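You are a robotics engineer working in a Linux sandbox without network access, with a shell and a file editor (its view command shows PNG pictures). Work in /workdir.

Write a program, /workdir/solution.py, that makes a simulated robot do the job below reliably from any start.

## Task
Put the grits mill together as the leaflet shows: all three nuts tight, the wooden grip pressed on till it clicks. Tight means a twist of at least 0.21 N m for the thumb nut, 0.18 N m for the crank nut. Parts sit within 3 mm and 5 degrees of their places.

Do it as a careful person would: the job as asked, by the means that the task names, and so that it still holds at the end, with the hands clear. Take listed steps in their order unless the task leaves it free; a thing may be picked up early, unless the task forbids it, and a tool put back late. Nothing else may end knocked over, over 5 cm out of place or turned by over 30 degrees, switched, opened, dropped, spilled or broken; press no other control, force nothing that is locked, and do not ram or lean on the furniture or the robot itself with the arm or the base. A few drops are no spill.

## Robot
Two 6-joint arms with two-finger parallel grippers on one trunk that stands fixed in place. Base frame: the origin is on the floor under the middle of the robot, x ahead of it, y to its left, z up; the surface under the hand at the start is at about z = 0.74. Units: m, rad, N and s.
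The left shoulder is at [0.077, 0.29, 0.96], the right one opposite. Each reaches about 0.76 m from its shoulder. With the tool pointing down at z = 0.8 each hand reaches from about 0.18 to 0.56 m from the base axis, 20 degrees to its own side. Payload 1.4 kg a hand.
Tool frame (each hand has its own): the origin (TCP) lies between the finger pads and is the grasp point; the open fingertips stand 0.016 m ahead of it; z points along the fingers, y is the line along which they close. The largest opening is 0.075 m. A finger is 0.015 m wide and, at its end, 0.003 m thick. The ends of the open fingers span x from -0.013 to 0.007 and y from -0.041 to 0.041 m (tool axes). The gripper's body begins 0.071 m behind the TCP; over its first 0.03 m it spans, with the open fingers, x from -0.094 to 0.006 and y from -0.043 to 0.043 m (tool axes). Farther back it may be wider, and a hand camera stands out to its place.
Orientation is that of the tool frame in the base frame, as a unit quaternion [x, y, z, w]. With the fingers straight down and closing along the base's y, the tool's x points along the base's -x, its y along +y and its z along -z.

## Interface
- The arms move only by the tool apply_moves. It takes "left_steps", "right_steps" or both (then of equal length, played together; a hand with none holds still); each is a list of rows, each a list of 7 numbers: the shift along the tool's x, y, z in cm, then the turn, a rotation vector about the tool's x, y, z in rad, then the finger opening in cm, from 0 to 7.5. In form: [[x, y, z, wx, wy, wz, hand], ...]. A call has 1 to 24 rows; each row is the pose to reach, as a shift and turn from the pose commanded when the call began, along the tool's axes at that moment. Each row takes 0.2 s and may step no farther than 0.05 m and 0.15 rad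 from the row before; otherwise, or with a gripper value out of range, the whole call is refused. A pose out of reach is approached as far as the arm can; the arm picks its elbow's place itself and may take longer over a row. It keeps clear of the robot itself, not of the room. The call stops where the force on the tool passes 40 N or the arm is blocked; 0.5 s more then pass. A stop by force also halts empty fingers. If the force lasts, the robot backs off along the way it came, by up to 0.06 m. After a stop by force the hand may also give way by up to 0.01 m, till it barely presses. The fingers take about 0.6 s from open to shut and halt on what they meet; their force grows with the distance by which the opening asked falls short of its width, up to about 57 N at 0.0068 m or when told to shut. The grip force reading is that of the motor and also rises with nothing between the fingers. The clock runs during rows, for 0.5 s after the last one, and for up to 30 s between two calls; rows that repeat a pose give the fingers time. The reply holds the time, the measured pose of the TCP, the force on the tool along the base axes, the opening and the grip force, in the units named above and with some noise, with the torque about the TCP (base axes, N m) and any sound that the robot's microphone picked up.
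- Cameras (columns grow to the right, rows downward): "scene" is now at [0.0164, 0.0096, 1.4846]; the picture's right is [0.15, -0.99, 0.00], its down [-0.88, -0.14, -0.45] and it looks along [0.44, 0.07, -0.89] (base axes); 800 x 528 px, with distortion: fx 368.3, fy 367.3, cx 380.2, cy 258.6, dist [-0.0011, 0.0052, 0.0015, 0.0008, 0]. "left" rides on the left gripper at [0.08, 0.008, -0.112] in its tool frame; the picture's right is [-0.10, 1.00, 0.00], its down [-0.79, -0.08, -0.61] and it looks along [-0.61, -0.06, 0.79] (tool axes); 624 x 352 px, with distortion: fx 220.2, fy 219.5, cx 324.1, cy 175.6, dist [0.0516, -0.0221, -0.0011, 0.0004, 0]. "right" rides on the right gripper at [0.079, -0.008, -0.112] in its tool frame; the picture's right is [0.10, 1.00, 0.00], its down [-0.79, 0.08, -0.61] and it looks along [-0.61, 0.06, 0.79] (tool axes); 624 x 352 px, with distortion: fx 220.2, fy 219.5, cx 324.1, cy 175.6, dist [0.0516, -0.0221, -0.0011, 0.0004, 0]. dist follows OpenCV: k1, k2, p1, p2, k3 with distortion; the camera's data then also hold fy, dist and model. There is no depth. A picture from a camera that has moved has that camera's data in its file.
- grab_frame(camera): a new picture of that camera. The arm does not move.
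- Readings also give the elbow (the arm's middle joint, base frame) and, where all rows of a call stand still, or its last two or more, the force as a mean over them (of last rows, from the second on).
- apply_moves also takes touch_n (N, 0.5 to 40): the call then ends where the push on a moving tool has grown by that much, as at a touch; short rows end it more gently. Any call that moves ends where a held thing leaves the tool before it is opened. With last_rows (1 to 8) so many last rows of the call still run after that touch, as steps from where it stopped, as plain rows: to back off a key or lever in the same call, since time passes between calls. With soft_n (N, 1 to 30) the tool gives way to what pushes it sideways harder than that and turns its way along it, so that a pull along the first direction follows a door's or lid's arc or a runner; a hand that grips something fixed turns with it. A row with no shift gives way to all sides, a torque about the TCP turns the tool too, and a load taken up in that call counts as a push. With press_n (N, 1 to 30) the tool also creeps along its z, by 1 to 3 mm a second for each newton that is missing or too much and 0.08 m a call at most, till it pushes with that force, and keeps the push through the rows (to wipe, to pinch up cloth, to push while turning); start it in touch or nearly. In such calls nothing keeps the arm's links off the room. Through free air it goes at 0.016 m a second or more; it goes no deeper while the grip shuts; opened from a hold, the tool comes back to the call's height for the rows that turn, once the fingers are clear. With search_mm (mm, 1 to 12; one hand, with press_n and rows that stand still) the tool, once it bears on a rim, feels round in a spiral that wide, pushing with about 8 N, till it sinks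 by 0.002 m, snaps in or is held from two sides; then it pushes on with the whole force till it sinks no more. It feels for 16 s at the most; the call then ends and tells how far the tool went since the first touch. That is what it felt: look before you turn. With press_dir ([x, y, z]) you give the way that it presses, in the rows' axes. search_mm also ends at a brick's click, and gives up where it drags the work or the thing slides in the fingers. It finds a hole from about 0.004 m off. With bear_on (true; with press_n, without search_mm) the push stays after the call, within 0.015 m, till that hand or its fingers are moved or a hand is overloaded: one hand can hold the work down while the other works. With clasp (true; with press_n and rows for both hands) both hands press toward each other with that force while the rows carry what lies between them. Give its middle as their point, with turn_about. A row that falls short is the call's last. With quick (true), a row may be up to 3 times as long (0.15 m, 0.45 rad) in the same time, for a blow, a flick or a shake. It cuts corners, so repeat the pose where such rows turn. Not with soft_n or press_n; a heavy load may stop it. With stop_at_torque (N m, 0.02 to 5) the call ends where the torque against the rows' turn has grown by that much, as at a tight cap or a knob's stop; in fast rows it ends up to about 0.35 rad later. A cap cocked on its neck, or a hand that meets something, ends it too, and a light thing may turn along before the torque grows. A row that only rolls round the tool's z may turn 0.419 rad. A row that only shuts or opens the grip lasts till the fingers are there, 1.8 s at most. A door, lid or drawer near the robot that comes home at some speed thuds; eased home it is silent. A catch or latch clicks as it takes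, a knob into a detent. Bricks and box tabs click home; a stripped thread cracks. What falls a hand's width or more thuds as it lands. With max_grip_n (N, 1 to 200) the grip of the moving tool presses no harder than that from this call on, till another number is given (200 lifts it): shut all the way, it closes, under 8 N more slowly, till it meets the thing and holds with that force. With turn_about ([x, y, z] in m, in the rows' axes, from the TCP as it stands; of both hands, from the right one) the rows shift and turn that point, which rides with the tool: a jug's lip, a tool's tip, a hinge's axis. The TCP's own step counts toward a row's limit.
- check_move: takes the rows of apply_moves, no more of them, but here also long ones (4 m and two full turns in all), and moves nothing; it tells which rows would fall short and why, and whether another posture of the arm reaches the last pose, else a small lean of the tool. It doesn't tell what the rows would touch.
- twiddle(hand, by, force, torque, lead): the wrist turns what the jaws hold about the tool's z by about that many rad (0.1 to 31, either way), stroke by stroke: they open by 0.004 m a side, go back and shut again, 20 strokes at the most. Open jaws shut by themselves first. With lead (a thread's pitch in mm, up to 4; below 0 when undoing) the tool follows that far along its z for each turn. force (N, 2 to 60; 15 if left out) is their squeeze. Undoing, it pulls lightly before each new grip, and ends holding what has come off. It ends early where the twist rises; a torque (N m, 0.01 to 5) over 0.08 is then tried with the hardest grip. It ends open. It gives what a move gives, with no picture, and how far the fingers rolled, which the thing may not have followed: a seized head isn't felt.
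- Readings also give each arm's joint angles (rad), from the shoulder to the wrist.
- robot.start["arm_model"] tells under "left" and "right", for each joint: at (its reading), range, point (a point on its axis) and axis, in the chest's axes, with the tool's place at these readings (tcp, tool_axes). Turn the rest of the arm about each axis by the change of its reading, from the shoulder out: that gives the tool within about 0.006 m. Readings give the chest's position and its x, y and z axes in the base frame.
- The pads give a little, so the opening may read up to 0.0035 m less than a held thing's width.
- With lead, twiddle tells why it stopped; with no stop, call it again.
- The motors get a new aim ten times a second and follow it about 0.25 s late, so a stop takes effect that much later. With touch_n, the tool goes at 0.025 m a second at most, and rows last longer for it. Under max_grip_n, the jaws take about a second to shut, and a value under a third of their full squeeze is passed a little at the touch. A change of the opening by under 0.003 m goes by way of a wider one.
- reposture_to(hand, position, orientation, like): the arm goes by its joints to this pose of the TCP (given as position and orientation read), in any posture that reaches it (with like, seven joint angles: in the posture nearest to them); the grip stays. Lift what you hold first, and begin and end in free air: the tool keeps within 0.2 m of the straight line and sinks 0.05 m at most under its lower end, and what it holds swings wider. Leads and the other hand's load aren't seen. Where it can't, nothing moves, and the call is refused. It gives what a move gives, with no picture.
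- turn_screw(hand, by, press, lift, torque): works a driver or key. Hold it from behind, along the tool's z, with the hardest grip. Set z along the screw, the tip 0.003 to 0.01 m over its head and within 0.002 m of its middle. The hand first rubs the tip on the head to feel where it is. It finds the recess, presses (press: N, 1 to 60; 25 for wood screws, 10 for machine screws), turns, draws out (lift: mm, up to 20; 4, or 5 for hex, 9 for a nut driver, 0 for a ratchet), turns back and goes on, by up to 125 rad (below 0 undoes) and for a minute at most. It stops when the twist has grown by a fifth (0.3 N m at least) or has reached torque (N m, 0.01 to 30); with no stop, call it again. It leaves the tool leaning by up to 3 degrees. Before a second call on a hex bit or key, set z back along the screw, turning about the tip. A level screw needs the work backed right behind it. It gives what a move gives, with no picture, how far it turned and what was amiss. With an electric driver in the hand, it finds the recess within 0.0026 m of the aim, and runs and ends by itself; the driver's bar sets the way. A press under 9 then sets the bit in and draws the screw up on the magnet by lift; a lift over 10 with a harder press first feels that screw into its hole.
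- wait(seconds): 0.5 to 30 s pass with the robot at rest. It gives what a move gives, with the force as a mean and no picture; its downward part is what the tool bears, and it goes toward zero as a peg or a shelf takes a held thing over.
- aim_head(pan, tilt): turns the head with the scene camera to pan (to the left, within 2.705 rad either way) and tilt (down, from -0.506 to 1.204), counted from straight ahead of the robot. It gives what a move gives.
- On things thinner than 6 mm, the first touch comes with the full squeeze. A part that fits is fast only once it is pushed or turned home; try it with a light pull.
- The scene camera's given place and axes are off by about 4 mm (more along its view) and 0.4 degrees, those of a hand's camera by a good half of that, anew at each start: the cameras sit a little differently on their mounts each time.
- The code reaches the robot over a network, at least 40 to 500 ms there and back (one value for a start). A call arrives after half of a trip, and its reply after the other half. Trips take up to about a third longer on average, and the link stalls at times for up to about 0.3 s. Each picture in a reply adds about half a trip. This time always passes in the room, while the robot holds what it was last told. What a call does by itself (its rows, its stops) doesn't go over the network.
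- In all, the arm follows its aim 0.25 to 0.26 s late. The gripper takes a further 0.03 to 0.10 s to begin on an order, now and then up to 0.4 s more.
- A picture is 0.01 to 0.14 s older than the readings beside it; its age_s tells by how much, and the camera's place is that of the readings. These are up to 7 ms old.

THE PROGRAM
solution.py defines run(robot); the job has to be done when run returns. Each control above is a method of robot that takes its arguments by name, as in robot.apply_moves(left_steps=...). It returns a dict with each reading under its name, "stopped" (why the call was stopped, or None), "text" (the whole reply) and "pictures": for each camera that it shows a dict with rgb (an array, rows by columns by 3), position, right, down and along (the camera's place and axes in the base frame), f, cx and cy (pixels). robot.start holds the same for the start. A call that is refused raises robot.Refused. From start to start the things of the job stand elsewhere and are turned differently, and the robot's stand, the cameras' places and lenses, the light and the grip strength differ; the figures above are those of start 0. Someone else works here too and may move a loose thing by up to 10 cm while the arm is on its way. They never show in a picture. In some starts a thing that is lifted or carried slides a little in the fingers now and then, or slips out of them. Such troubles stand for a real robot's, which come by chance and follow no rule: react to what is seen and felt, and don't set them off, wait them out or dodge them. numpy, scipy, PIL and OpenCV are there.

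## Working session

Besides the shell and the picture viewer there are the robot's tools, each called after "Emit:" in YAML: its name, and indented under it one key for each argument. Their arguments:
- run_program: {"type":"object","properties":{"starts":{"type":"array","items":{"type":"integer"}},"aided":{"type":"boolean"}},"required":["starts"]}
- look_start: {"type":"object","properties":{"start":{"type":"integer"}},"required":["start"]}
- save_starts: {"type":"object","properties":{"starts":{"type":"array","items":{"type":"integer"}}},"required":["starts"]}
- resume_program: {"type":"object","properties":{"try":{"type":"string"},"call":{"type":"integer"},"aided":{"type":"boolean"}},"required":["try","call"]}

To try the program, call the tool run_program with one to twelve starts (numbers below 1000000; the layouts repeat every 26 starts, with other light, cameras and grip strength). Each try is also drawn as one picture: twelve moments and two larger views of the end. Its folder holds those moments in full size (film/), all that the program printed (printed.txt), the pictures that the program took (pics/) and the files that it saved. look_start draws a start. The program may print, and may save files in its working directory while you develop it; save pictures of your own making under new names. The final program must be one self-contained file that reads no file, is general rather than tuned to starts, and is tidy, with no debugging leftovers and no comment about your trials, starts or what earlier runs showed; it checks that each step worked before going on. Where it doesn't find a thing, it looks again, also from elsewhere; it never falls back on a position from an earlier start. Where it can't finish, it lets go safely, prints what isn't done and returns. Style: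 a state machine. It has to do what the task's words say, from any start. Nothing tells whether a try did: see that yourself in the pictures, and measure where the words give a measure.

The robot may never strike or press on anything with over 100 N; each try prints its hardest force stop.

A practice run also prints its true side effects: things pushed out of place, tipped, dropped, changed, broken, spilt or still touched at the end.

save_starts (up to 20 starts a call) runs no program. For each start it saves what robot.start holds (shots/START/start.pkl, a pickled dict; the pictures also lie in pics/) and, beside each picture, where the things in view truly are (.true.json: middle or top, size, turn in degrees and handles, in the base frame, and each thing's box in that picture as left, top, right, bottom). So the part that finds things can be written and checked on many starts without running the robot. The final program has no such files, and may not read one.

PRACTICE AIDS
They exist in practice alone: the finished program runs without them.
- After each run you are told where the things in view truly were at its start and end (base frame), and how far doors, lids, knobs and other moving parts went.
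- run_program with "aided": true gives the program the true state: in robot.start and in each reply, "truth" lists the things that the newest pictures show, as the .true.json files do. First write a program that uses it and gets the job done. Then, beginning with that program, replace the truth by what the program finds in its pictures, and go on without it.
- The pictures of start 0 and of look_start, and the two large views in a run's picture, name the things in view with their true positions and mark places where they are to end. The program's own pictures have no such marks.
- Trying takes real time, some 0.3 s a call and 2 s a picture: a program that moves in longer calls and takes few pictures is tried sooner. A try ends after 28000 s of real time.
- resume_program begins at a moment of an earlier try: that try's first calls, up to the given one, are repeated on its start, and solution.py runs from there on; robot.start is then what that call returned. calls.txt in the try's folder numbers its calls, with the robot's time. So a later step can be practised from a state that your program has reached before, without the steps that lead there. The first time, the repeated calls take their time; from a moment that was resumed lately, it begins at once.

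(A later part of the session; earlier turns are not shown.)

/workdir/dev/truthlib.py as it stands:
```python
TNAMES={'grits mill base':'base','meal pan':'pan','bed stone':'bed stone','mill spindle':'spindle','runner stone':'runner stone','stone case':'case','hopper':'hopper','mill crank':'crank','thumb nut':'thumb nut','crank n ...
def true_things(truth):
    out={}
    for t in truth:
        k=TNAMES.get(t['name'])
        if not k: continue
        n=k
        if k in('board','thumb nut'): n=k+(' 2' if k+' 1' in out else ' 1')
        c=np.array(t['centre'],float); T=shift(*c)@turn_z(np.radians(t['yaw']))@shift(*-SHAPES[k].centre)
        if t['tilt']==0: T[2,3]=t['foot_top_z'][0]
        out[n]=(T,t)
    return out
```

```bash
cd /workdir && sed -n 425,770p solution.py; cat runs/028_start1041/pics/369_right.json; sed -n 340,372p runs/028_start1041/calls.txt | cut -c1-150; ls runs/025_start209 runs/027_start520; sed -n 60,80p dev/rp.py
```

```text
    balls = (filled(21, (-96, 9), (-60, 60), (-110, -67))
             + filled(6, (-96, -84), (-51, 51), (-81, -69))
             + filled(21, (66, 108), (-30, 30), (-142, -100))
             + filled(18, (-20, 90), (-24, 24), (-148, -112))
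             + filled(40, (-90, 4), (-45, 45), (-190, -95))
             + filled(50, (-94, 6), (-50, 50), (-280, -140)))
    for z in (13.5, 10, 6, 1, -5, -12, -21, -32, -45, -60):
        radius = np.interp(z, (-60, -13, 13.5), (14, 4, 1.5))
        back = np.interp(z, (-60, 13.5), (-80, -7))
        balls += [(x, way * (500 * opening + radius), z, radius)
                  for x, _ in filled(radius, (back, 6)) for way in (1, -1)]
    balls += [(-86, way * (500 * opening + y), -55, 6) for y in (6, 18) for way in (1, -1)]
    return np.array(balls) / 1000


# ---------------------------------------------------------------------------- pictures

Outline = namedtuple("Outline", "points pixels normals weights")


def paint(canvas, polygons, values):
    for polygon, value in zip(np.round(np.multiply(polygons, 8)).astype(np.int32), values):
        cv2.fillConvexPoly(canvas, polygon, float(value), shift=3)
    return canvas


def facing(shape, pose):
    """Which quads of a shape face a camera, in whose frame it has this pose."""
    return ((shape.quads[:, 0] - inv(pose)[:3, 3]) * shape.normals).sum(1) < 0


class View:
    """One picture. Its methods take points and poses in the camera's frame."""

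    def __init__(self, camera, picture):
        self.camera = camera
        self.focal = np.array([picture["f"], picture.get("fy", picture["f"])])
        self.middle = np.array([picture["cx"], picture["cy"]])
        self.lens = np.array(picture.get("dist", np.zeros(5)), float)
        left, _, right = np.linalg.svd(np.c_[picture["right"], picture["down"], picture["along"]])
        self.given = shift(*picture["position"])
        self.given[:3, :3] = left @ right
        self.image = cv2.GaussianBlur(np.asarray(picture["rgb"], np.float32), (0, 0), 0.5)
        self.size = np.array(self.image.shape[1::-1])
        self.cover = np.full(self.image.shape[:2], 9, np.float32)   # depth of what is in the way
        self.white = np.zeros(3, np.float32)
        self.colour_maps = {}
        self.scores = {}        # how well it bears out each thing that was fitted to it

    def project(self, points):
        flat = np.clip(points[..., :2] / np.maximum(points[..., 2:], 1e-3), -9, 9)
        k1, k2, p1, p2, _ = self.lens
        r2 = np.minimum((flat ** 2).sum(-1, keepdims=True), 3.0)
        bent = flat * (1 + k1 * r2 + k2 * r2 ** 2 + 2 * flat @ [[p2], [p1]]) + r2 * [p2, p1]
        return bent * self.focal + self.middle

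    def ray(self, pixel):
        ray = np.r_[(pixel - self.middle) / self.focal, 1]
        for _ in range(4):
            ray[:2] += (pixel - self.project(ray)) / self.focal
        return ray

    def sample(self, image, pixels):
        spot = np.clip(np.round(pixels).astype(int), 0, self.size - 1)
        return image[spot[..., 1], spot[..., 0]]

    def shows(self, points):
        pixels = self.project(points)
        inside = ((pixels > 3) & (pixels < self.size - 4)).all(-1) & (points[..., 2] > 0.02)
        return inside & (points[..., 2] < self.sample(self.cover, pixels))

    def fullness(self, shape, pose):
        """1 for a shape that is mostly in sight, falling to 0 for a hidden one."""
        return min(1.0, np.sqrt(self.shows(apply(pose, shape.points[::5])).mean() / 0.8))

    def hide_behind(self, items):
        quads = np.vstack([apply(pose, shape.quads[facing(shape, pose)]) for shape, pose in items])
        quads = quads[quads[..., 2].min(1) > 0.01]
        depth = quads[..., 2].min(1)
        order = np.argsort(-depth)
        layer = paint(np.full_like(self.cover, 9), self.project(quads[order]), depth[order] + 0.002)
        self.cover = np.minimum(self.cover, cv2.erode(layer, np.ones((5, 5))))

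    def hide_balls(self, centres, radii):
        for centre, radius in zip(centres, radii):
            if centre[2] > radius:
                ring = circle(radius, 0, 12) @ np.roll(np.linalg.svd([centre])[2], -1, 0)
                paint(self.cover, [self.project(centre + ring)], [0])

    @cached_property
    def tones(self):
        red, green, blue = cv2.split(np.log(cv2.GaussianBlur(self.image, (0, 0), 0.6) + 8))
        return cv2.merge([red - green, blue - green, green])

    def likeness(self, colour):
        """How well each pixel has a colour, from 0 to 1."""
        if colour not in self.colour_maps:
            red, blue, light = cv2.split(self.tones - self.white)
            tests = zip((red, blue, light, red + blue), COLOURS[colour], (0.03, 0.035, 0.15, 0.035))
            off = sum(((tone - tone.clip(*span)) / leeway) ** 2 for tone, span, leeway in tests)
            self.colour_maps[colour] = np.exp(-off)
        return self.colour_maps[colour]

    @cached_property
    def edge_maps(self):
        """How plainly an edge runs near each pixel, for eight directions of its normal."""
        soft = cv2.GaussianBlur(self.image, (0, 0), 0.7)
        down, right = np.gradient(soft, axis=(0, 1)) / (soft.mean(2, keepdims=True) + 25)
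        power = (down ** 2 + right ** 2).sum(2) + 1e-9
        maps = []
        for angle in around(8, PI):
            share = ((right * np.cos(angle) + down * np.sin(angle)) ** 2).sum(2) / power
            maps.append(cv2.GaussianBlur(share ** 3 * power / (power + 0.04 ** 2), (0, 0), 1.0))
        return np.array(maps, np.float32)

    def outlines(self, items, gap=2.5):
        """The edges that show of each (shape, pose), as points about gap pixels apart."""
        fronts = [facing(shape, pose) for shape, pose in items]
        quads = np.vstack([apply(pose, shape.quads[front])
                           for (shape, pose), front in zip(items, fronts)])
        planes = np.vstack([shape.normals[front] @ pose[:3, :3].T
                            for (shape, pose), front in zip(items, fronts)])
        ahead = quads[..., 2].min(1) > 0.005
        quads, planes = quads[ahead], planes[ahead]
        found = []
        for shape, pose in items:
            sight = shape.points - inv(pose)[:3, 3]
            left, right = (sight * shape.left).sum(1) < 0, (sight * shape.right).sum(1) < 0
            contour = (left != right) & shape.convex
            index = np.flatnonzero(contour | (left & right & shape.sharp))
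            points = apply(pose, shape.points[index])
            pixels = self.project(points)
            along = self.project(points + shape.steps[index] @ pose[:3, :3].T) - pixels
            keep = np.diff(np.cumsum(norm(along, axis=1)) // gap, prepend=0) > 0
            keep &= self.shows(points)
            outward = unit(shape.left[index] + shape.right[index]) @ pose[:3, :3].T
            lifted = points + 0.0002 * outward - 0.0012 * unit(points)
            keep[keep] = ~self.behind(lifted[keep], quads, planes)
            found.append(Outline(points[keep], pixels[keep], unit(along[keep, ::-1]) * [1, -1],
                                 np.where(contour[index[keep]], 1.0, 0.4)))
        return found

    @staticmethod
    def behind(points, quads, planes):
        spots, corners = points[:, :2] / points[:, 2:], quads[..., :2] / quads[..., 2:]
        (x0, y0), (x1, y1), (x, y) = corners.min(1).T, corners.max(1).T, spots.T[..., None]
        point, quad = np.nonzero((x >= x0) & (x <= x1) & (y >= y0) & (y <= y1))
        a = corners[quad] - spots[point, None]
        b = np.roll(a, -1, 1)
        within = (a[..., 0] * b[..., 1] <= a[..., 1] * b[..., 0]).all(1)
        beyond = (planes[quad] * (points[point] - quads[quad, 0])).sum(1) < -1e-5
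        return np.bincount(point[within & beyond], minlength=len(points)) > 0

    def edges_near(self, outline, reach):
        """The offsets and strengths of the five plainest edges across each point of an outline."""
        offsets = np.arange(-reach - 1, reach + 1.01, 0.5)
        line = outline.pixels[:, None] + outline.normals[:, None] * offsets[:, None]
        along = outline.normals[:, None, ::-1] * [-1, 1]
        profile = np.mean([cv2.remap(self.image, (line + step * along).astype(np.float32), None,
                                     cv2.INTER_CUBIC, borderMode=cv2.BORDER_REPLICATE)
                           for step in (-1.2, 0, 1.2)], axis=0)
        slope = norm(profile[:, 2:] - profile[:, :-2], axis=2)
        before, here, after = slope[:, :-2], slope[:, 1:-1], slope[:, 2:]
        at = offsets[2:-2] + 0.25 * (before - after) / np.minimum(before - 2 * here + after, -1e-6)
        peak = (here >= before) & (here > after)
        power = (peak * here / (profile[:, 2:-2].mean(2) + 25)) ** 2
        best = np.argsort(-power, 1)[:, :5]
        return (np.take_along_axis(at * peak, best, 1),
                np.take_along_axis(power / (power + 0.06 ** 2), best, 1))

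    def support(self, outline):
        """How much of an outline the picture bears out, and how much there is of it."""
        if len(outline.points) == 0:
            return 0.0, 0.0
        offsets, strength = self.edges_near(outline, 2)
        return (strength * np.exp(-offsets ** 2)).max(1) @ outline.weights, outline.weights.sum()

    def colour_match(self, shape, pose, reach):
        """The shape's colour inside its outline less that outside, for each shift up to reach."""
        front = facing(shape, pose)
        pixels = np.clip(self.project(apply(pose, shape.quads[front])), -50, self.size + 50)
        low = pixels.min((0, 1)).astype(int) - 6
        size = pixels.max((0, 1)).astype(int) + 7 - low
        drawn = paint(np.zeros(size[::-1], np.uint8), pixels - low, 1 + shape.is_trim[front])
        inside = (drawn == 1) & (cv2.erode(drawn, np.ones((2, 2))) > 0)
        outside = (drawn == 0) & (cv2.dilate(drawn, np.ones((9, 9))) > 0)
        crop = np.c_[np.eye(2), reach - low]
        seen = (self.cover > apply(pose, shape.centre)[2]).astype(np.float32)
        seen, like = (cv2.warpAffine(image, crop, tuple(map(int, size + 2 * reach)))
                      for image in (seen, self.likeness(shape.colour)))
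        means = []
        for mask in (inside.astype(np.float32), outside.astype(np.float32)):
            total, count = (cv2.matchTemplate(image, mask, cv2.TM_CCORR)
                            for image in (like * seen, seen))
            means.append(total / np.maximum(count, 0.4 * mask.sum() + 1))
        return means[0] - 0.8 * means[1]

    def best_shift(self, shape, pose, reach):
        """The shift in pixels that best lays a shape on the picture, and how well it does."""
        extent = norm(np.ptp(self.project(apply(pose, shape.points[::10])), axis=0))
        outline = self.outlines([(shape, pose)], max(2.5, extent / 20))[0]
        edges = np.zeros((2 * reach + 1,) * 2, np.float32)
        angles = np.arctan2(outline.normals[:, 1], outline.normals[:, 0])
        for pixel, angle, weight in zip(outline.pixels, angles, outline.weights):
            edge_map = self.edge_maps[round(angle * 8 / PI) % 8]
            edges += weight * cv2.getRectSubPix(edge_map, edges.shape, tuple(pixel))
        score = edges / (outline.weights.sum() + 3) + self.colour_match(shape, pose, reach)
        _, best, _, where = cv2.minMaxLoc(score)
        return np.array(where) - reach, best


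# ---------------------------------------------------------------------------- the filter

COARSE, FINE = (12, 9, 6, 4, 2.5, 1.5, 1, 0.7), (4, 2.5, 1.5, 1, 0.7)


class Estimate:
    """A tree of uncertain frames with one joint covariance.

    Each node has six unknowns: a twist of its frame, or for an arm the errors of its joints.
    """

    def __init__(self, joints=()):
        self.parent, self.frame, self.slot = {}, {}, {}
        self.joints, self.joint_errors = joints, {side: np.zeros(6) for side in joints}
        self.covariance = np.zeros((0, 0))

    def fork(self):
        """A copy that goes on following the same joint readings."""
        return copy.deepcopy(self, {id(self.joints): self.joints})

    def put(self, name, parent, frame, spread=0.0):
        """Set a node anew; spread holds the deviations of its twist."""
        if name not in self.slot:
            self.slot[name] = slice(len(self.covariance), len(self.covariance) + 6)
            self.covariance = np.pad(self.covariance, (0, 6))
        self.parent[name], self.frame[name] = parent, frame
        self.covariance[self.slot[name]] = self.covariance[:, self.slot[name]] = 0
        self.loosen(name, spread)

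    def loosen(self, name, spread, axes=np.eye(4)):
        """Add doubt along and about axes, which are given in the node's frame."""
        scaled = adjoint(axes) * spread
        self.covariance[self.slot[name], self.slot[name]] += scaled @ scaled.T

    def locate(self, name):
        """A node's pose, and the twist that each unknown gives it."""
        if name is None:
            return np.eye(4), np.zeros((6, len(self.covariance)))
        pose, rates = self.locate(self.parent[name])
        if name in self.joints:
            tool, twists = forward(name, self.joints[name] + self.joint_errors[name])
            rates[:, self.slot[name]] = adjoint(pose) @ twists
            return pose @ tool, rates
        pose = pose @ self.frame[name]
        rates[:, self.slot[name]] = adjoint(pose)
        return pose, rates

    def pose(self, name):
        return self.locate(name)[0]

    def outlines(self, view, names):
        to_camera = inv(self.pose(view.camera))
        return view.outlines([(shape_of(name), to_camera @ self.pose(name)) for name in names])

    def fit(self, view, names, widths):
        """Draw the named things onto the picture's edges, looking less widely each round."""
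        count = len(self.covariance)
        moved, after = np.zeros(count), self.covariance
        for width in widths:
            outlines = self.outlines(view, names)
            outline = Outline(*map(np.concatenate, zip(*outlines)))
            if len(outline.points) == 0:
                break
            slopes = np.vstack([self.slopes(view, *pair) for pair in zip(names, outlines)])
            offsets, strength = view.edges_near(outline, int(2.5 * width + 2))
            strength = strength ** 2 * outline.weights[:, None]
            step = np.zeros(count)
            for sigma in width * np.array([1, 0.8, 0.65]):
                share = strength * np.exp(-((offsets - (slopes @ step)[:, None]) / sigma) ** 2 / 2)
                share /= (share.sum(1, keepdims=True) + 0.15) * 2.5 * (sigma ** 2 + 0.1)
                information = (slopes.T * share.sum(1)) @ slopes
                gain = inv(np.eye(count) + self.covariance @ information)
                step = gain @ (self.covariance @ (slopes.T @ (share * offsets).sum(1)) - moved)
                after = gain @ self.covariance
            self.move(step)
            moved += step
        self.covariance = (after + after.T) / 2

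    def shift_onto(self, view, name, reach):
        """Make a first rough step toward the place in the picture that suits a thing best."""
        outline = self.outlines(view, [name])[0]
        if len(outline.points) > 8:
            pose = inv(self.pose(view.camera)) @ self.pose(name)
            offsets = outline.normals @ view.best_shift(shape_of(name), pose, reach)[0]
            slopes = self.slopes(view, name, outline)
            pull = self.covariance @ slopes.T * 2 / len(offsets)
            self.move(np.linalg.solve(np.eye(len(pull)) + pull @ slopes, pull @ offsets))

    def raise_point(self, name, point, rise):
        """Take into account that a point of a thing lies higher than believed."""
        slope = np.array([0, 0, 1, point[1], -point[0], 0]) @ self.locate(name)[1]
        pull = self.covariance @ slope
        gain = pull / (slope @ pull + 0.0004 ** 2)
        self.move(gain * rise)
        self.covariance = self.covariance - np.outer(gain, pull)

    def slopes(self, view, name, outline):
        """How far each unknown moves each point of an outline along its normal, in pixels."""
        camera, camera_rates = self.locate(view.camera)
        moved = view.project(outline.points[:, None] + 1e-6 * np.eye(3)) - outline.pixels[:, None]
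        pull = (moved * outline.normals[:, None]).sum(2) @ camera[:3, :3].T / 1e-6
        wrench = np.c_[pull, np.cross(apply(camera, outline.points), pull)]
        return wrench @ (self.locate(name)[1] - camera_rates)

    def move(self, step):
        for name, slot in self.slot.items():
            if name in self.joints:
                self.joint_errors[name] = self.joint_errors[name] + step[slot]
            else:
                self.frame[name] = self.frame[name] @ from_twist(step[slot])


# ---------------------------------------------------------------------------- what is where

class Link:
    """The robot and its newest readings."""

    def __init__(self, robot):
        self.robot, self.joints, self.clicked = robot, {}, False
        self.adrift = set(SIDES)        # the arms whose commanded pose is not known
        self.note(robot.start)

    def note(self, reading):
        self.reading = reading
        sounds = reading.get("text", "").partition("heard:")[2]
        self.clicked |= "click" in sounds or "snap" in sounds
        self.clicked &= "pop" not in sounds
        for side in SIDES:
            self.joints[side] = np.delete(reading[f"{side}_joint angles"], 2)
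        return reading

    def call(self, control, **arguments):
        try:
            return self.note(getattr(self.robot, control)(**arguments))
        except self.robot.Refused as refusal:
{"position": [0.3702, -0.3377, 0.9256], "right": [-0.6814, 0.7279, -0.0761], "down": [0.4506, 0.4991, 0.7402], "along": [0.5768, 0.47, -0.6681], "f": 220.2, "cx": 324.1, "cy": 175.6, "fy": 219.5, "dist": [0.0516, -0.0221, -0.0011, 0.0004, 0], "model": "radial", "age_s": 0.038}340 686.2 s grab_frame
341 688.5 s apply_moves
342 690.3 s apply_moves
343 692.7 s apply_moves
344 694.3 s apply_moves
345 697.1 s apply_moves
346 697.2 s grab_frame
347 699.5 s apply_moves
348 701.1 s apply_moves
349 702.7 s apply_moves
350 704.5 s apply_moves
351 706.9 s apply_moves
352 708.5 s apply_moves
353 711.3 s apply_moves
354 711.4 s grab_frame
355 714.0 s apply_moves
356 715.8 s apply_moves
357 718.2 s apply_moves
358 720.0 s apply_moves
359 722.8 s apply_moves
360 722.9 s grab_frame
361 725.2 s apply_moves
362 726.8 s apply_moves
363 728.4 s apply_moves
364 730.2 s apply_moves
365 732.6 s apply_moves
366 734.4 s apply_moves
367 737.2 s apply_moves
368 737.3 s grab_frame
369 739.8 s apply_moves
370 741.6 s apply_moves
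371 744.0 s apply_moves
372 745.8 s apply_moves
runs/025_start209:
calls.txt
cks.pkl
film
film.png
log.pkl
out.txt
pics
printed.txt
solution.py

runs/027_start520:
calls.txt
cks.pkl
film
film.png
log.pkl
out.txt
pics
printed.txt
solution.py
    finally: Eyes.refined=f
    seen=[]
    for x in sorted(G,key=lambda x:-x.score):
        d=f"{(apply(x.pose,shape_of(name).centre)*100).round().astype(int)}T{round(np.degrees(tilt_of(x.pose))/10)*10}"
        if d not in [s[0] for s in seen]: seen.append((d,x.score))
    print(name,ok,' '.join(f'{d}:{s:.2f}' for d,s in seen[:top]))
def crop(j,v,point,half,scale,names=()):
    p=v.project(apply(inv(j.world.pose(v.camera)),point)); im=overlay(j,v,list(names),scale)
    return cv2.getRectSubPix(im,(2*half*scale,)*2,tuple(map(float,p*scale)))
def placed(j,v):
    names=[n for n in j.world.things if n in [*BOARDS,*j.world.mill]]+FINGERS
    v.scores=j.eyes.fit(v,names,COARSE[2:]); return j.eyes.masked(v,FINGERS)
def scenes(r): return [i+r.off for i,(c,k,e) in enumerate(r.log) if c=='grab_frame' and k['camera']=='scene']
```

```bash
cd /workdir && sed -n 1575,1740p solution.py; cat dev/patch1.txt | head -50; cat dev/t_r9.py | head -40; for d in runs/026* runs/027*; do echo $d $(tail -1 $d/printed.txt | cut -c1-200); done
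```

```text
        balls = hand_balls(opening)
        return (tree.query(apply(grasp.pose, balls[:, :3]))[0] - balls[:, 3]).min()

    grasps = [grasp_at(hold, turn, EASY_PITCH + step, gap, lift,
                       150 * lift + 0.8 * (hold is not part.holds[0]))
              for hold, lift in product(part.holds, lifts) for turn in around(hold.turns)
              for step in (np.arange(-1.2, 0.9, fine) if hold.frame[2, 2] ** 2 > 0.5
                           else np.arange(-0.6, 0.3, 0.2))]
    return [grasp for grasp in grasps
            if room(grasp, grasp.opening) > 0.001 and room(grasp, grasp.width) > -0.002]


def own_turns(name):
    """The turns about its own axis that leave a part as it was."""
    period = part_of(name).period
    return np.array([turn_z(yaw) for yaw in (around(round(2 * PI / period)) if period else YAWS)])


class Planner:
    """Chooses hands, grasps and places."""

    def __init__(self, world, arms):
        self.world, self.arms = world, arms

    def station(self, grasps, poses, obstacles, rise=RISE, most_lean=0.5):
        """What it costs to take or leave a part, by arm, grasp and pose of the part."""
        tools = poses @ np.array([grasp.pose for grasp in grasps])[:, None]
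        dislike = np.array([[grasp.dislike] for grasp in grasps])
        balls = hand_balls(grasps[0].opening)
        downward = (tools[..., 2, 2] < -0.4) & (np.abs(tools[..., 2, 1]) < most_lean)
        tools, costs = tools[downward], np.full((len(self.arms), *downward.shape), np.inf)
        for arm, table in zip(self.arms, costs):
            cost = np.max([arm.strain(stop) for stop in
                           (tools, tools @ shift(z=-APPROACH), shift(z=rise) @ tools)], axis=0)
            reached = np.isfinite(cost)
            cost[reached] += arm.crowding(tools[reached], balls, obstacles)
            table[downward] = cost + np.abs(tools[:, 2, 1])
        return Station(poses, costs + dislike)

    def at_seat(self, name, grasps, obstacles):
        """The station in the mill. Nuts and hexagons need room there for a sixth of a turn."""
        part = part_of(name)
        turns = own_turns(name) if part.period == PI else np.array([turn_z(yaw) for yaw in YAWS])
        poses, costs = self.station(grasps, self.world.seat(name) @ turns, obstacles,
                                    part.clear - part.seat)
        if part.tight or part.gates[-1].keyed:
            costs = np.max([np.roll(costs, step, -1) for step in range(5)], axis=0)
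        slant = np.array([[tilt_of(grasp.pose @ turn_x(PI))] for grasp in grasps])
        return Station(poses, costs + 8 * bool(part.tight) * np.maximum(slant - 0.4, 0))

    def on_ground(self, name, grasps, spots, rests, obstacles):
        """Pairs of stations: to leave a part on the ground, perhaps askew, and to take it again."""
        world, part = self.world, part_of(name)
        tilts = (0, 0.2, -0.2) if len(part.rests) > 1 and not part.period else (0,)
        for spot, rest in product(spots, rests):
            period = part.period or 2 * PI * (abs(np.sin(rest)) > 0.1)
            for yaw in around(max(1, round(period / 0.8)), period):
                pose, turns = world.resting(name, turn_z(yaw) @ turn_x(rest), spot), own_turns(name)
                poses = np.array([world.resting(name, pose @ turn @ turn_y(tilt), spot)
                                  for tilt in tilts for turn in turns])
                costs = self.station(grasps, poses, obstacles).costs
                yield (Station(poses, costs + 4 * np.repeat(np.abs(tilts), len(turns))),
                       Station(poses[:len(turns)], costs[..., :len(turns)]))

    def next_move(self, name, lane=None):
        """The first move on a part's way into the mill, or out of the base's lane if given."""
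        on_its_side = name == "crank" and tilt_of(self.world.pose(name)) > 1
        lowest, best = np.inf, None
        for cost, move, enough in self.rightings(lane) if on_its_side else self.moves(name, lane):
            if cost < lowest:
                lowest, best = cost, move
            if lowest < enough:
                break
        if best is None:
            raise Setback(f"no grasp brings the {name} on")
        return best

    def moves(self, name, lane):
        """Moves from an ever wider search, each with its cost and the cost that ends the search.

        A part that can only be had with a cramped grasp is first moved into the open.
        """
        world, part = self.world, part_of(name)
        obstacles, spots = world.obstacles(without=[name]), self.free_spots(name, lane)
        for cramped in (False, True):
            grasps, relays = grasps_of(name, cramped), []
            start = self.station(grasps, world.pose(name) @ own_turns(name), obstacles)
            usable = np.isfinite(start.costs).any((0, 2))
            if not usable.any():
                continue
            if cramped:
                grasps = list(compress(grasps, usable))
                start = start._replace(costs=start.costs[:, usable])
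            seat = None if cramped or lane is not None else self.at_seat(name, grasps, obstacles)
            for count, rests, enough in ((0, (), 2 + REGRASP_COST),
                                         (6, part.rests[:1], 4 * REGRASP_COST),
                                         (3, part.rests[1:], CRAMPED_COST)):
                relays += self.on_ground(name, grasps, spots[:count], rests, obstacles)
                cost, station = self.route(start, relays, seat)
                if np.isfinite(cost):
                    _, move = self.cheapest(name, grasps, start, station, final=station is seat)
                    yield cost + cramped * CRAMPED_COST, move, enough + cramped * CRAMPED_COST

    def rightings(self, lane):
        """Moves that lean a crank on its side so far over that it settles on its face."""
        world, obstacles = self.world, self.world.obstacles(without=["crank"])
        side = np.sign(world.pose("crank")[2, 1])
        holds = [Hold(shift(x, 0.005 * side, 0.005) @ turn_x(-side * PI / 2), 0.0084)
                 for x in (0.026, 0.042, 0.058)]
        grasps = [grasp_at(hold, turn, EASY_PITCH + step, 0.016)
                  for hold, turn, step in product(holds, (0, PI), np.linspace(-0.72, 0.72, 13))]
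        start = self.station(grasps, world.pose("crank")[None], obstacles)
        for spot in self.free_spots("crank", lane):
            leant = np.array([world.resting("crank", turn_z(yaw) @ turn_x(0.82 * side), spot)
                              for yaw in YAWS])
            end = self.station(grasps, shift(z=0.008) @ leant, obstacles, most_lean=0.7)
            yield *self.cheapest("crank", grasps, start, end), REGRASP_COST

    def cheapest(self, name, grasps, start, end, final=False):
        """The cheapest move from one station to another, after its cost."""
        costs = start.costs.min(-1) + end.costs.min(-1)
        arm, grasp = np.unravel_index(costs.argmin(), costs.shape)
        return costs.min(), Move(self.arms[arm], grasps[grasp],
                                 own_turns(name)[start.costs[arm, grasp].argmin()],
                                 end.poses[end.costs[arm, grasp].argmin()], final)

    @staticmethod
    def route(start, relays, seat):
        """The cost and the first station of the cheapest way to the seat, or else to the ground."""
        stations = [leave for leave, _ in relays] + ([seat] if seat else [])
        if not stations:
            return np.inf, None
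        leave = np.array([station.costs.min(-1).ravel() for station in stations])
        take = np.array([station.costs.min(-1).ravel()
                         for station in [start] + [take for _, take in relays]])
        steps, onward = (take[:, None] + leave).min(-1), np.zeros(len(stations))
        if seat:
            onward[:-1] = np.inf
            for _ in range(3):
                onward[:-1] = REGRASP_COST + (steps[1:] + onward).min(1)
        totals = steps[0] + onward
        return totals.min(), stations[totals.argmin()]

    def lane_distance(self, points, lanes):
        """How close the base comes to points when it is drawn along each lane."""
        base = self.world.pose("base")
        moves = np.linspace(0, 1, 7)[:, None, None] * np.asarray(lanes)[..., None, None, :]
        local = (points[:, :2] - base[:2, 3] - moves) @ base[:2, :2]
        return norm(np.maximum(np.abs(local) - (0.078, 0.05), 0), axis=-1).min(-2) - 0.022

    def free_spots(self, name, lane=None):
        """Spots with level ground and room for a part, the handiest first."""
        world, radius = self.world, max(shape_of(name).radius, shape_of(name).height / 2)
        spots = GRID[::3, ::3].reshape(-1, 2)
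        others = np.vstack([apply(world.pose(other), shape_of(other).cloud(0.01))[:, :2]
                            for other in world.things if other not in [name, *BOARDS]])
        room = np.minimum(cKDTree(others).query(spots)[0], world.table.inset(spots)) - radius
        if lane is not None:
            room = np.minimum(room, self.lane_distance(spots, lane) - radius - 0.03)
        rings = at_height(spots, TABLE)[:, None] + circle(radius + 0.012, 0, 12)
        reach = np.array([norm(spots - shoulder(side)[:2], axis=1) for side in SIDES])
        cost = (np.maximum(reach.max(0), 0.5) + 2 * np.abs(reach.min(0) - 0.36)
                - 4 * np.minimum(room, 0.08))
        cost[(room < 0.02) | (np.ptp(world.ground(name, rings), axis=1) > 0)] = np.inf
        chosen = []
        while np.isfinite(cost.min()) and len(chosen) < 6:
job.todo=["bed stone","spindle","runner stone","crank","crank nut","grip"]
def land(s,g,o,_land=Worker.land,_k=[0]):
    if s.name=="crank nut":
        a=np.random.default_rng().random()*6.28; r=[.0075,.0045,0][_k[0]] if _k[0]<3 else None; _k[0]+=1
        if r is not None: o=np.array([np.cos(a),np.sin(a)])*r
    return _land(s,g,o)
Worker.land=land
from rp import *
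import re
r=Replay('027_start527'); n=int(re.findall(r'! (\d+) .*out of reach',open('/workdir/runs/027_start527/out.txt').read())[0])
for k in range(n-2,n+4): c,kw,e=r.log[k]; print(k,c,np.delete(e.get('left_joint angles',[0]*7),2),e.get('left_position'),[l[:420] for l in e.get('text','').split('\n') if 'reach' in l])
ims=[]
for st in (531,520,526,530,532,534,552,546):
    run=f'027_start{st}'; r=Replay(run); txt=open(f'/workdir/runs/{run}/out.txt').read(); txt=txt[txt.index('PICK spindle'):]
    recs=re.findall(r'rec (\d+) (\w) spindle (\w)\w+ ?(e\[.*?\])?',txt); print(st,' '.join(f"{a}{b}{c}{re.sub(r'[ .]+',',',d)}" for a,b,c,d in recs[:9]))
    n=int(recs[0][0]); n=[s for s in scenes(r) if s>=n-5][0]; v=View('scene camera',r.get(n)['pictures']['scene']); t=r.truth(n,'spindle')
    p=v.project(apply(inv(v.given),t[0]['centre'])) if t else (400,260)
    ims.append(cv2.resize(cv2.getRectSubPix(r.get(n)['pictures']['scene']['rgb'],(140,140),tuple(map(float,p))),None,fx=2,fy=2,interpolation=cv2.INTER_CUBIC))
save(np.vstack([np.hstack(ims[:4]),np.hstack(ims[4:8])]))
runs/026_start520 t493 todo spindle crank | spindle: no grasp brings the spindle on | spindle: it is nowhere to be seen | debug stop
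runs/026_start525 t432 todo crank | lay | lay | lay | lay | lay | lay | debug stop
runs/026_start526 t436 todo spindle crank | patch the left arm does not reach that far | spindle in | lay | toppled | toppled | toppled | toppled | toppled | debug stop
runs/026_start527 t438 todo crank | crank: the fingers do not have it | lay | lay | lay | lay | lay | debug stop
runs/026_start530 t430 todo spindle crank | debug stop
runs/026_start531 t311 todo spindle crank | spindle: no grasp brings the spindle on | spindle: no grasp brings the spindle on | spindle: no grasp brings the spindle on | spindle: no grasp brings the spindle on | spindl
runs/026_start532 t436 todo spindle crank | spindle in | lay | lay | lay | lay | debug stop
runs/026_start533 t459 todo crank | lay | lay | lay | crank: the crank is not where it was | lay | lay | lay | debug stop
runs/026_start534 t344 todo spindle crank | spindle: no grasp brings the spindle on | spindle: no grasp brings the spindle on | spindle: no grasp brings the spindle on | spindle: no grasp brings the spindle on | spindl
runs/026_start552 t432 todo spindle crank | debug stop
runs/026_start557 t438 todo crank nut crank | crank nut: the fingers met something | nut out | lay | lay | toppled | toppled | toppled | toppled | toppled | debug stop
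runs/026_start583 t458 todo crank nut crank | crank nut: the fingers met something | nut out | lay | lay | lay | lay | debug stop
runs/027_start520 t542 todo bed stone spindle crank | bed stone in | spindle: it is nowhere to be seen | debug stop
runs/027_start525 t405 todo crank | T24 | T0 | T101 | T0 | T90 | T0 | T90 | T0 | T89 | debug stop
runs/027_start526 t383 todo bed stone spindle crank | bed stone in | patch the left arm stopped: stopped in row 4 (left hand): the arm was | spindle: no grasp brings the spindle on | spindle: no grasp brings the spind
runs/027_start527 t319 todo crank | T3 | crank: the fingers do not have it | T0 | T0 | T89 | T0 | crank: the left arm stopped: out of reach | crank: the left arm stopped: out of reach | crank: the left arm stopped: out
runs/027_start529 t409 todo crank | T8 | T89 | T0 | T0 | crank: the fingers do not have it | T16 | crank: the fingers do not have it | T90 | T0 | debug stop
runs/027_start530 t402 todo bed stone spindle crank | bed stone in | debug stop
runs/027_start531 t401 todo bed stone spindle crank | bed stone in | spindle: it is nowhere to be seen | debug stop
runs/027_start532 t400 todo bed stone spindle crank | bed stone in | spindle: no grasp brings the spindle on | spindle: no grasp brings the spindle on | spindle: no grasp brings the spindle on | spindle: no grasp bring
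runs/027_start533 t407 todo crank | T0 | T90 | T0 | T90 | T0 | T88 | T90 | T90 | T0 | crank: the right arm stopped: stopped in row 11 (right hand): the held | T0 | debug stop
runs/027_start534 t439 todo bed stone spindle crank | bed stone in | spindle: it does not go on | debug stop
runs/027_start546 t401 todo bed stone spindle crank | bed stone in | spindle: no grasp brings the spindle on | spindle: no grasp brings the spindle on | spindle: no grasp brings the spindle on | spindle: no grasp bring
runs/027_start552 t407 todo bed stone spindle crank | bed stone in | spindle: it is nowhere to be seen | debug stop
```

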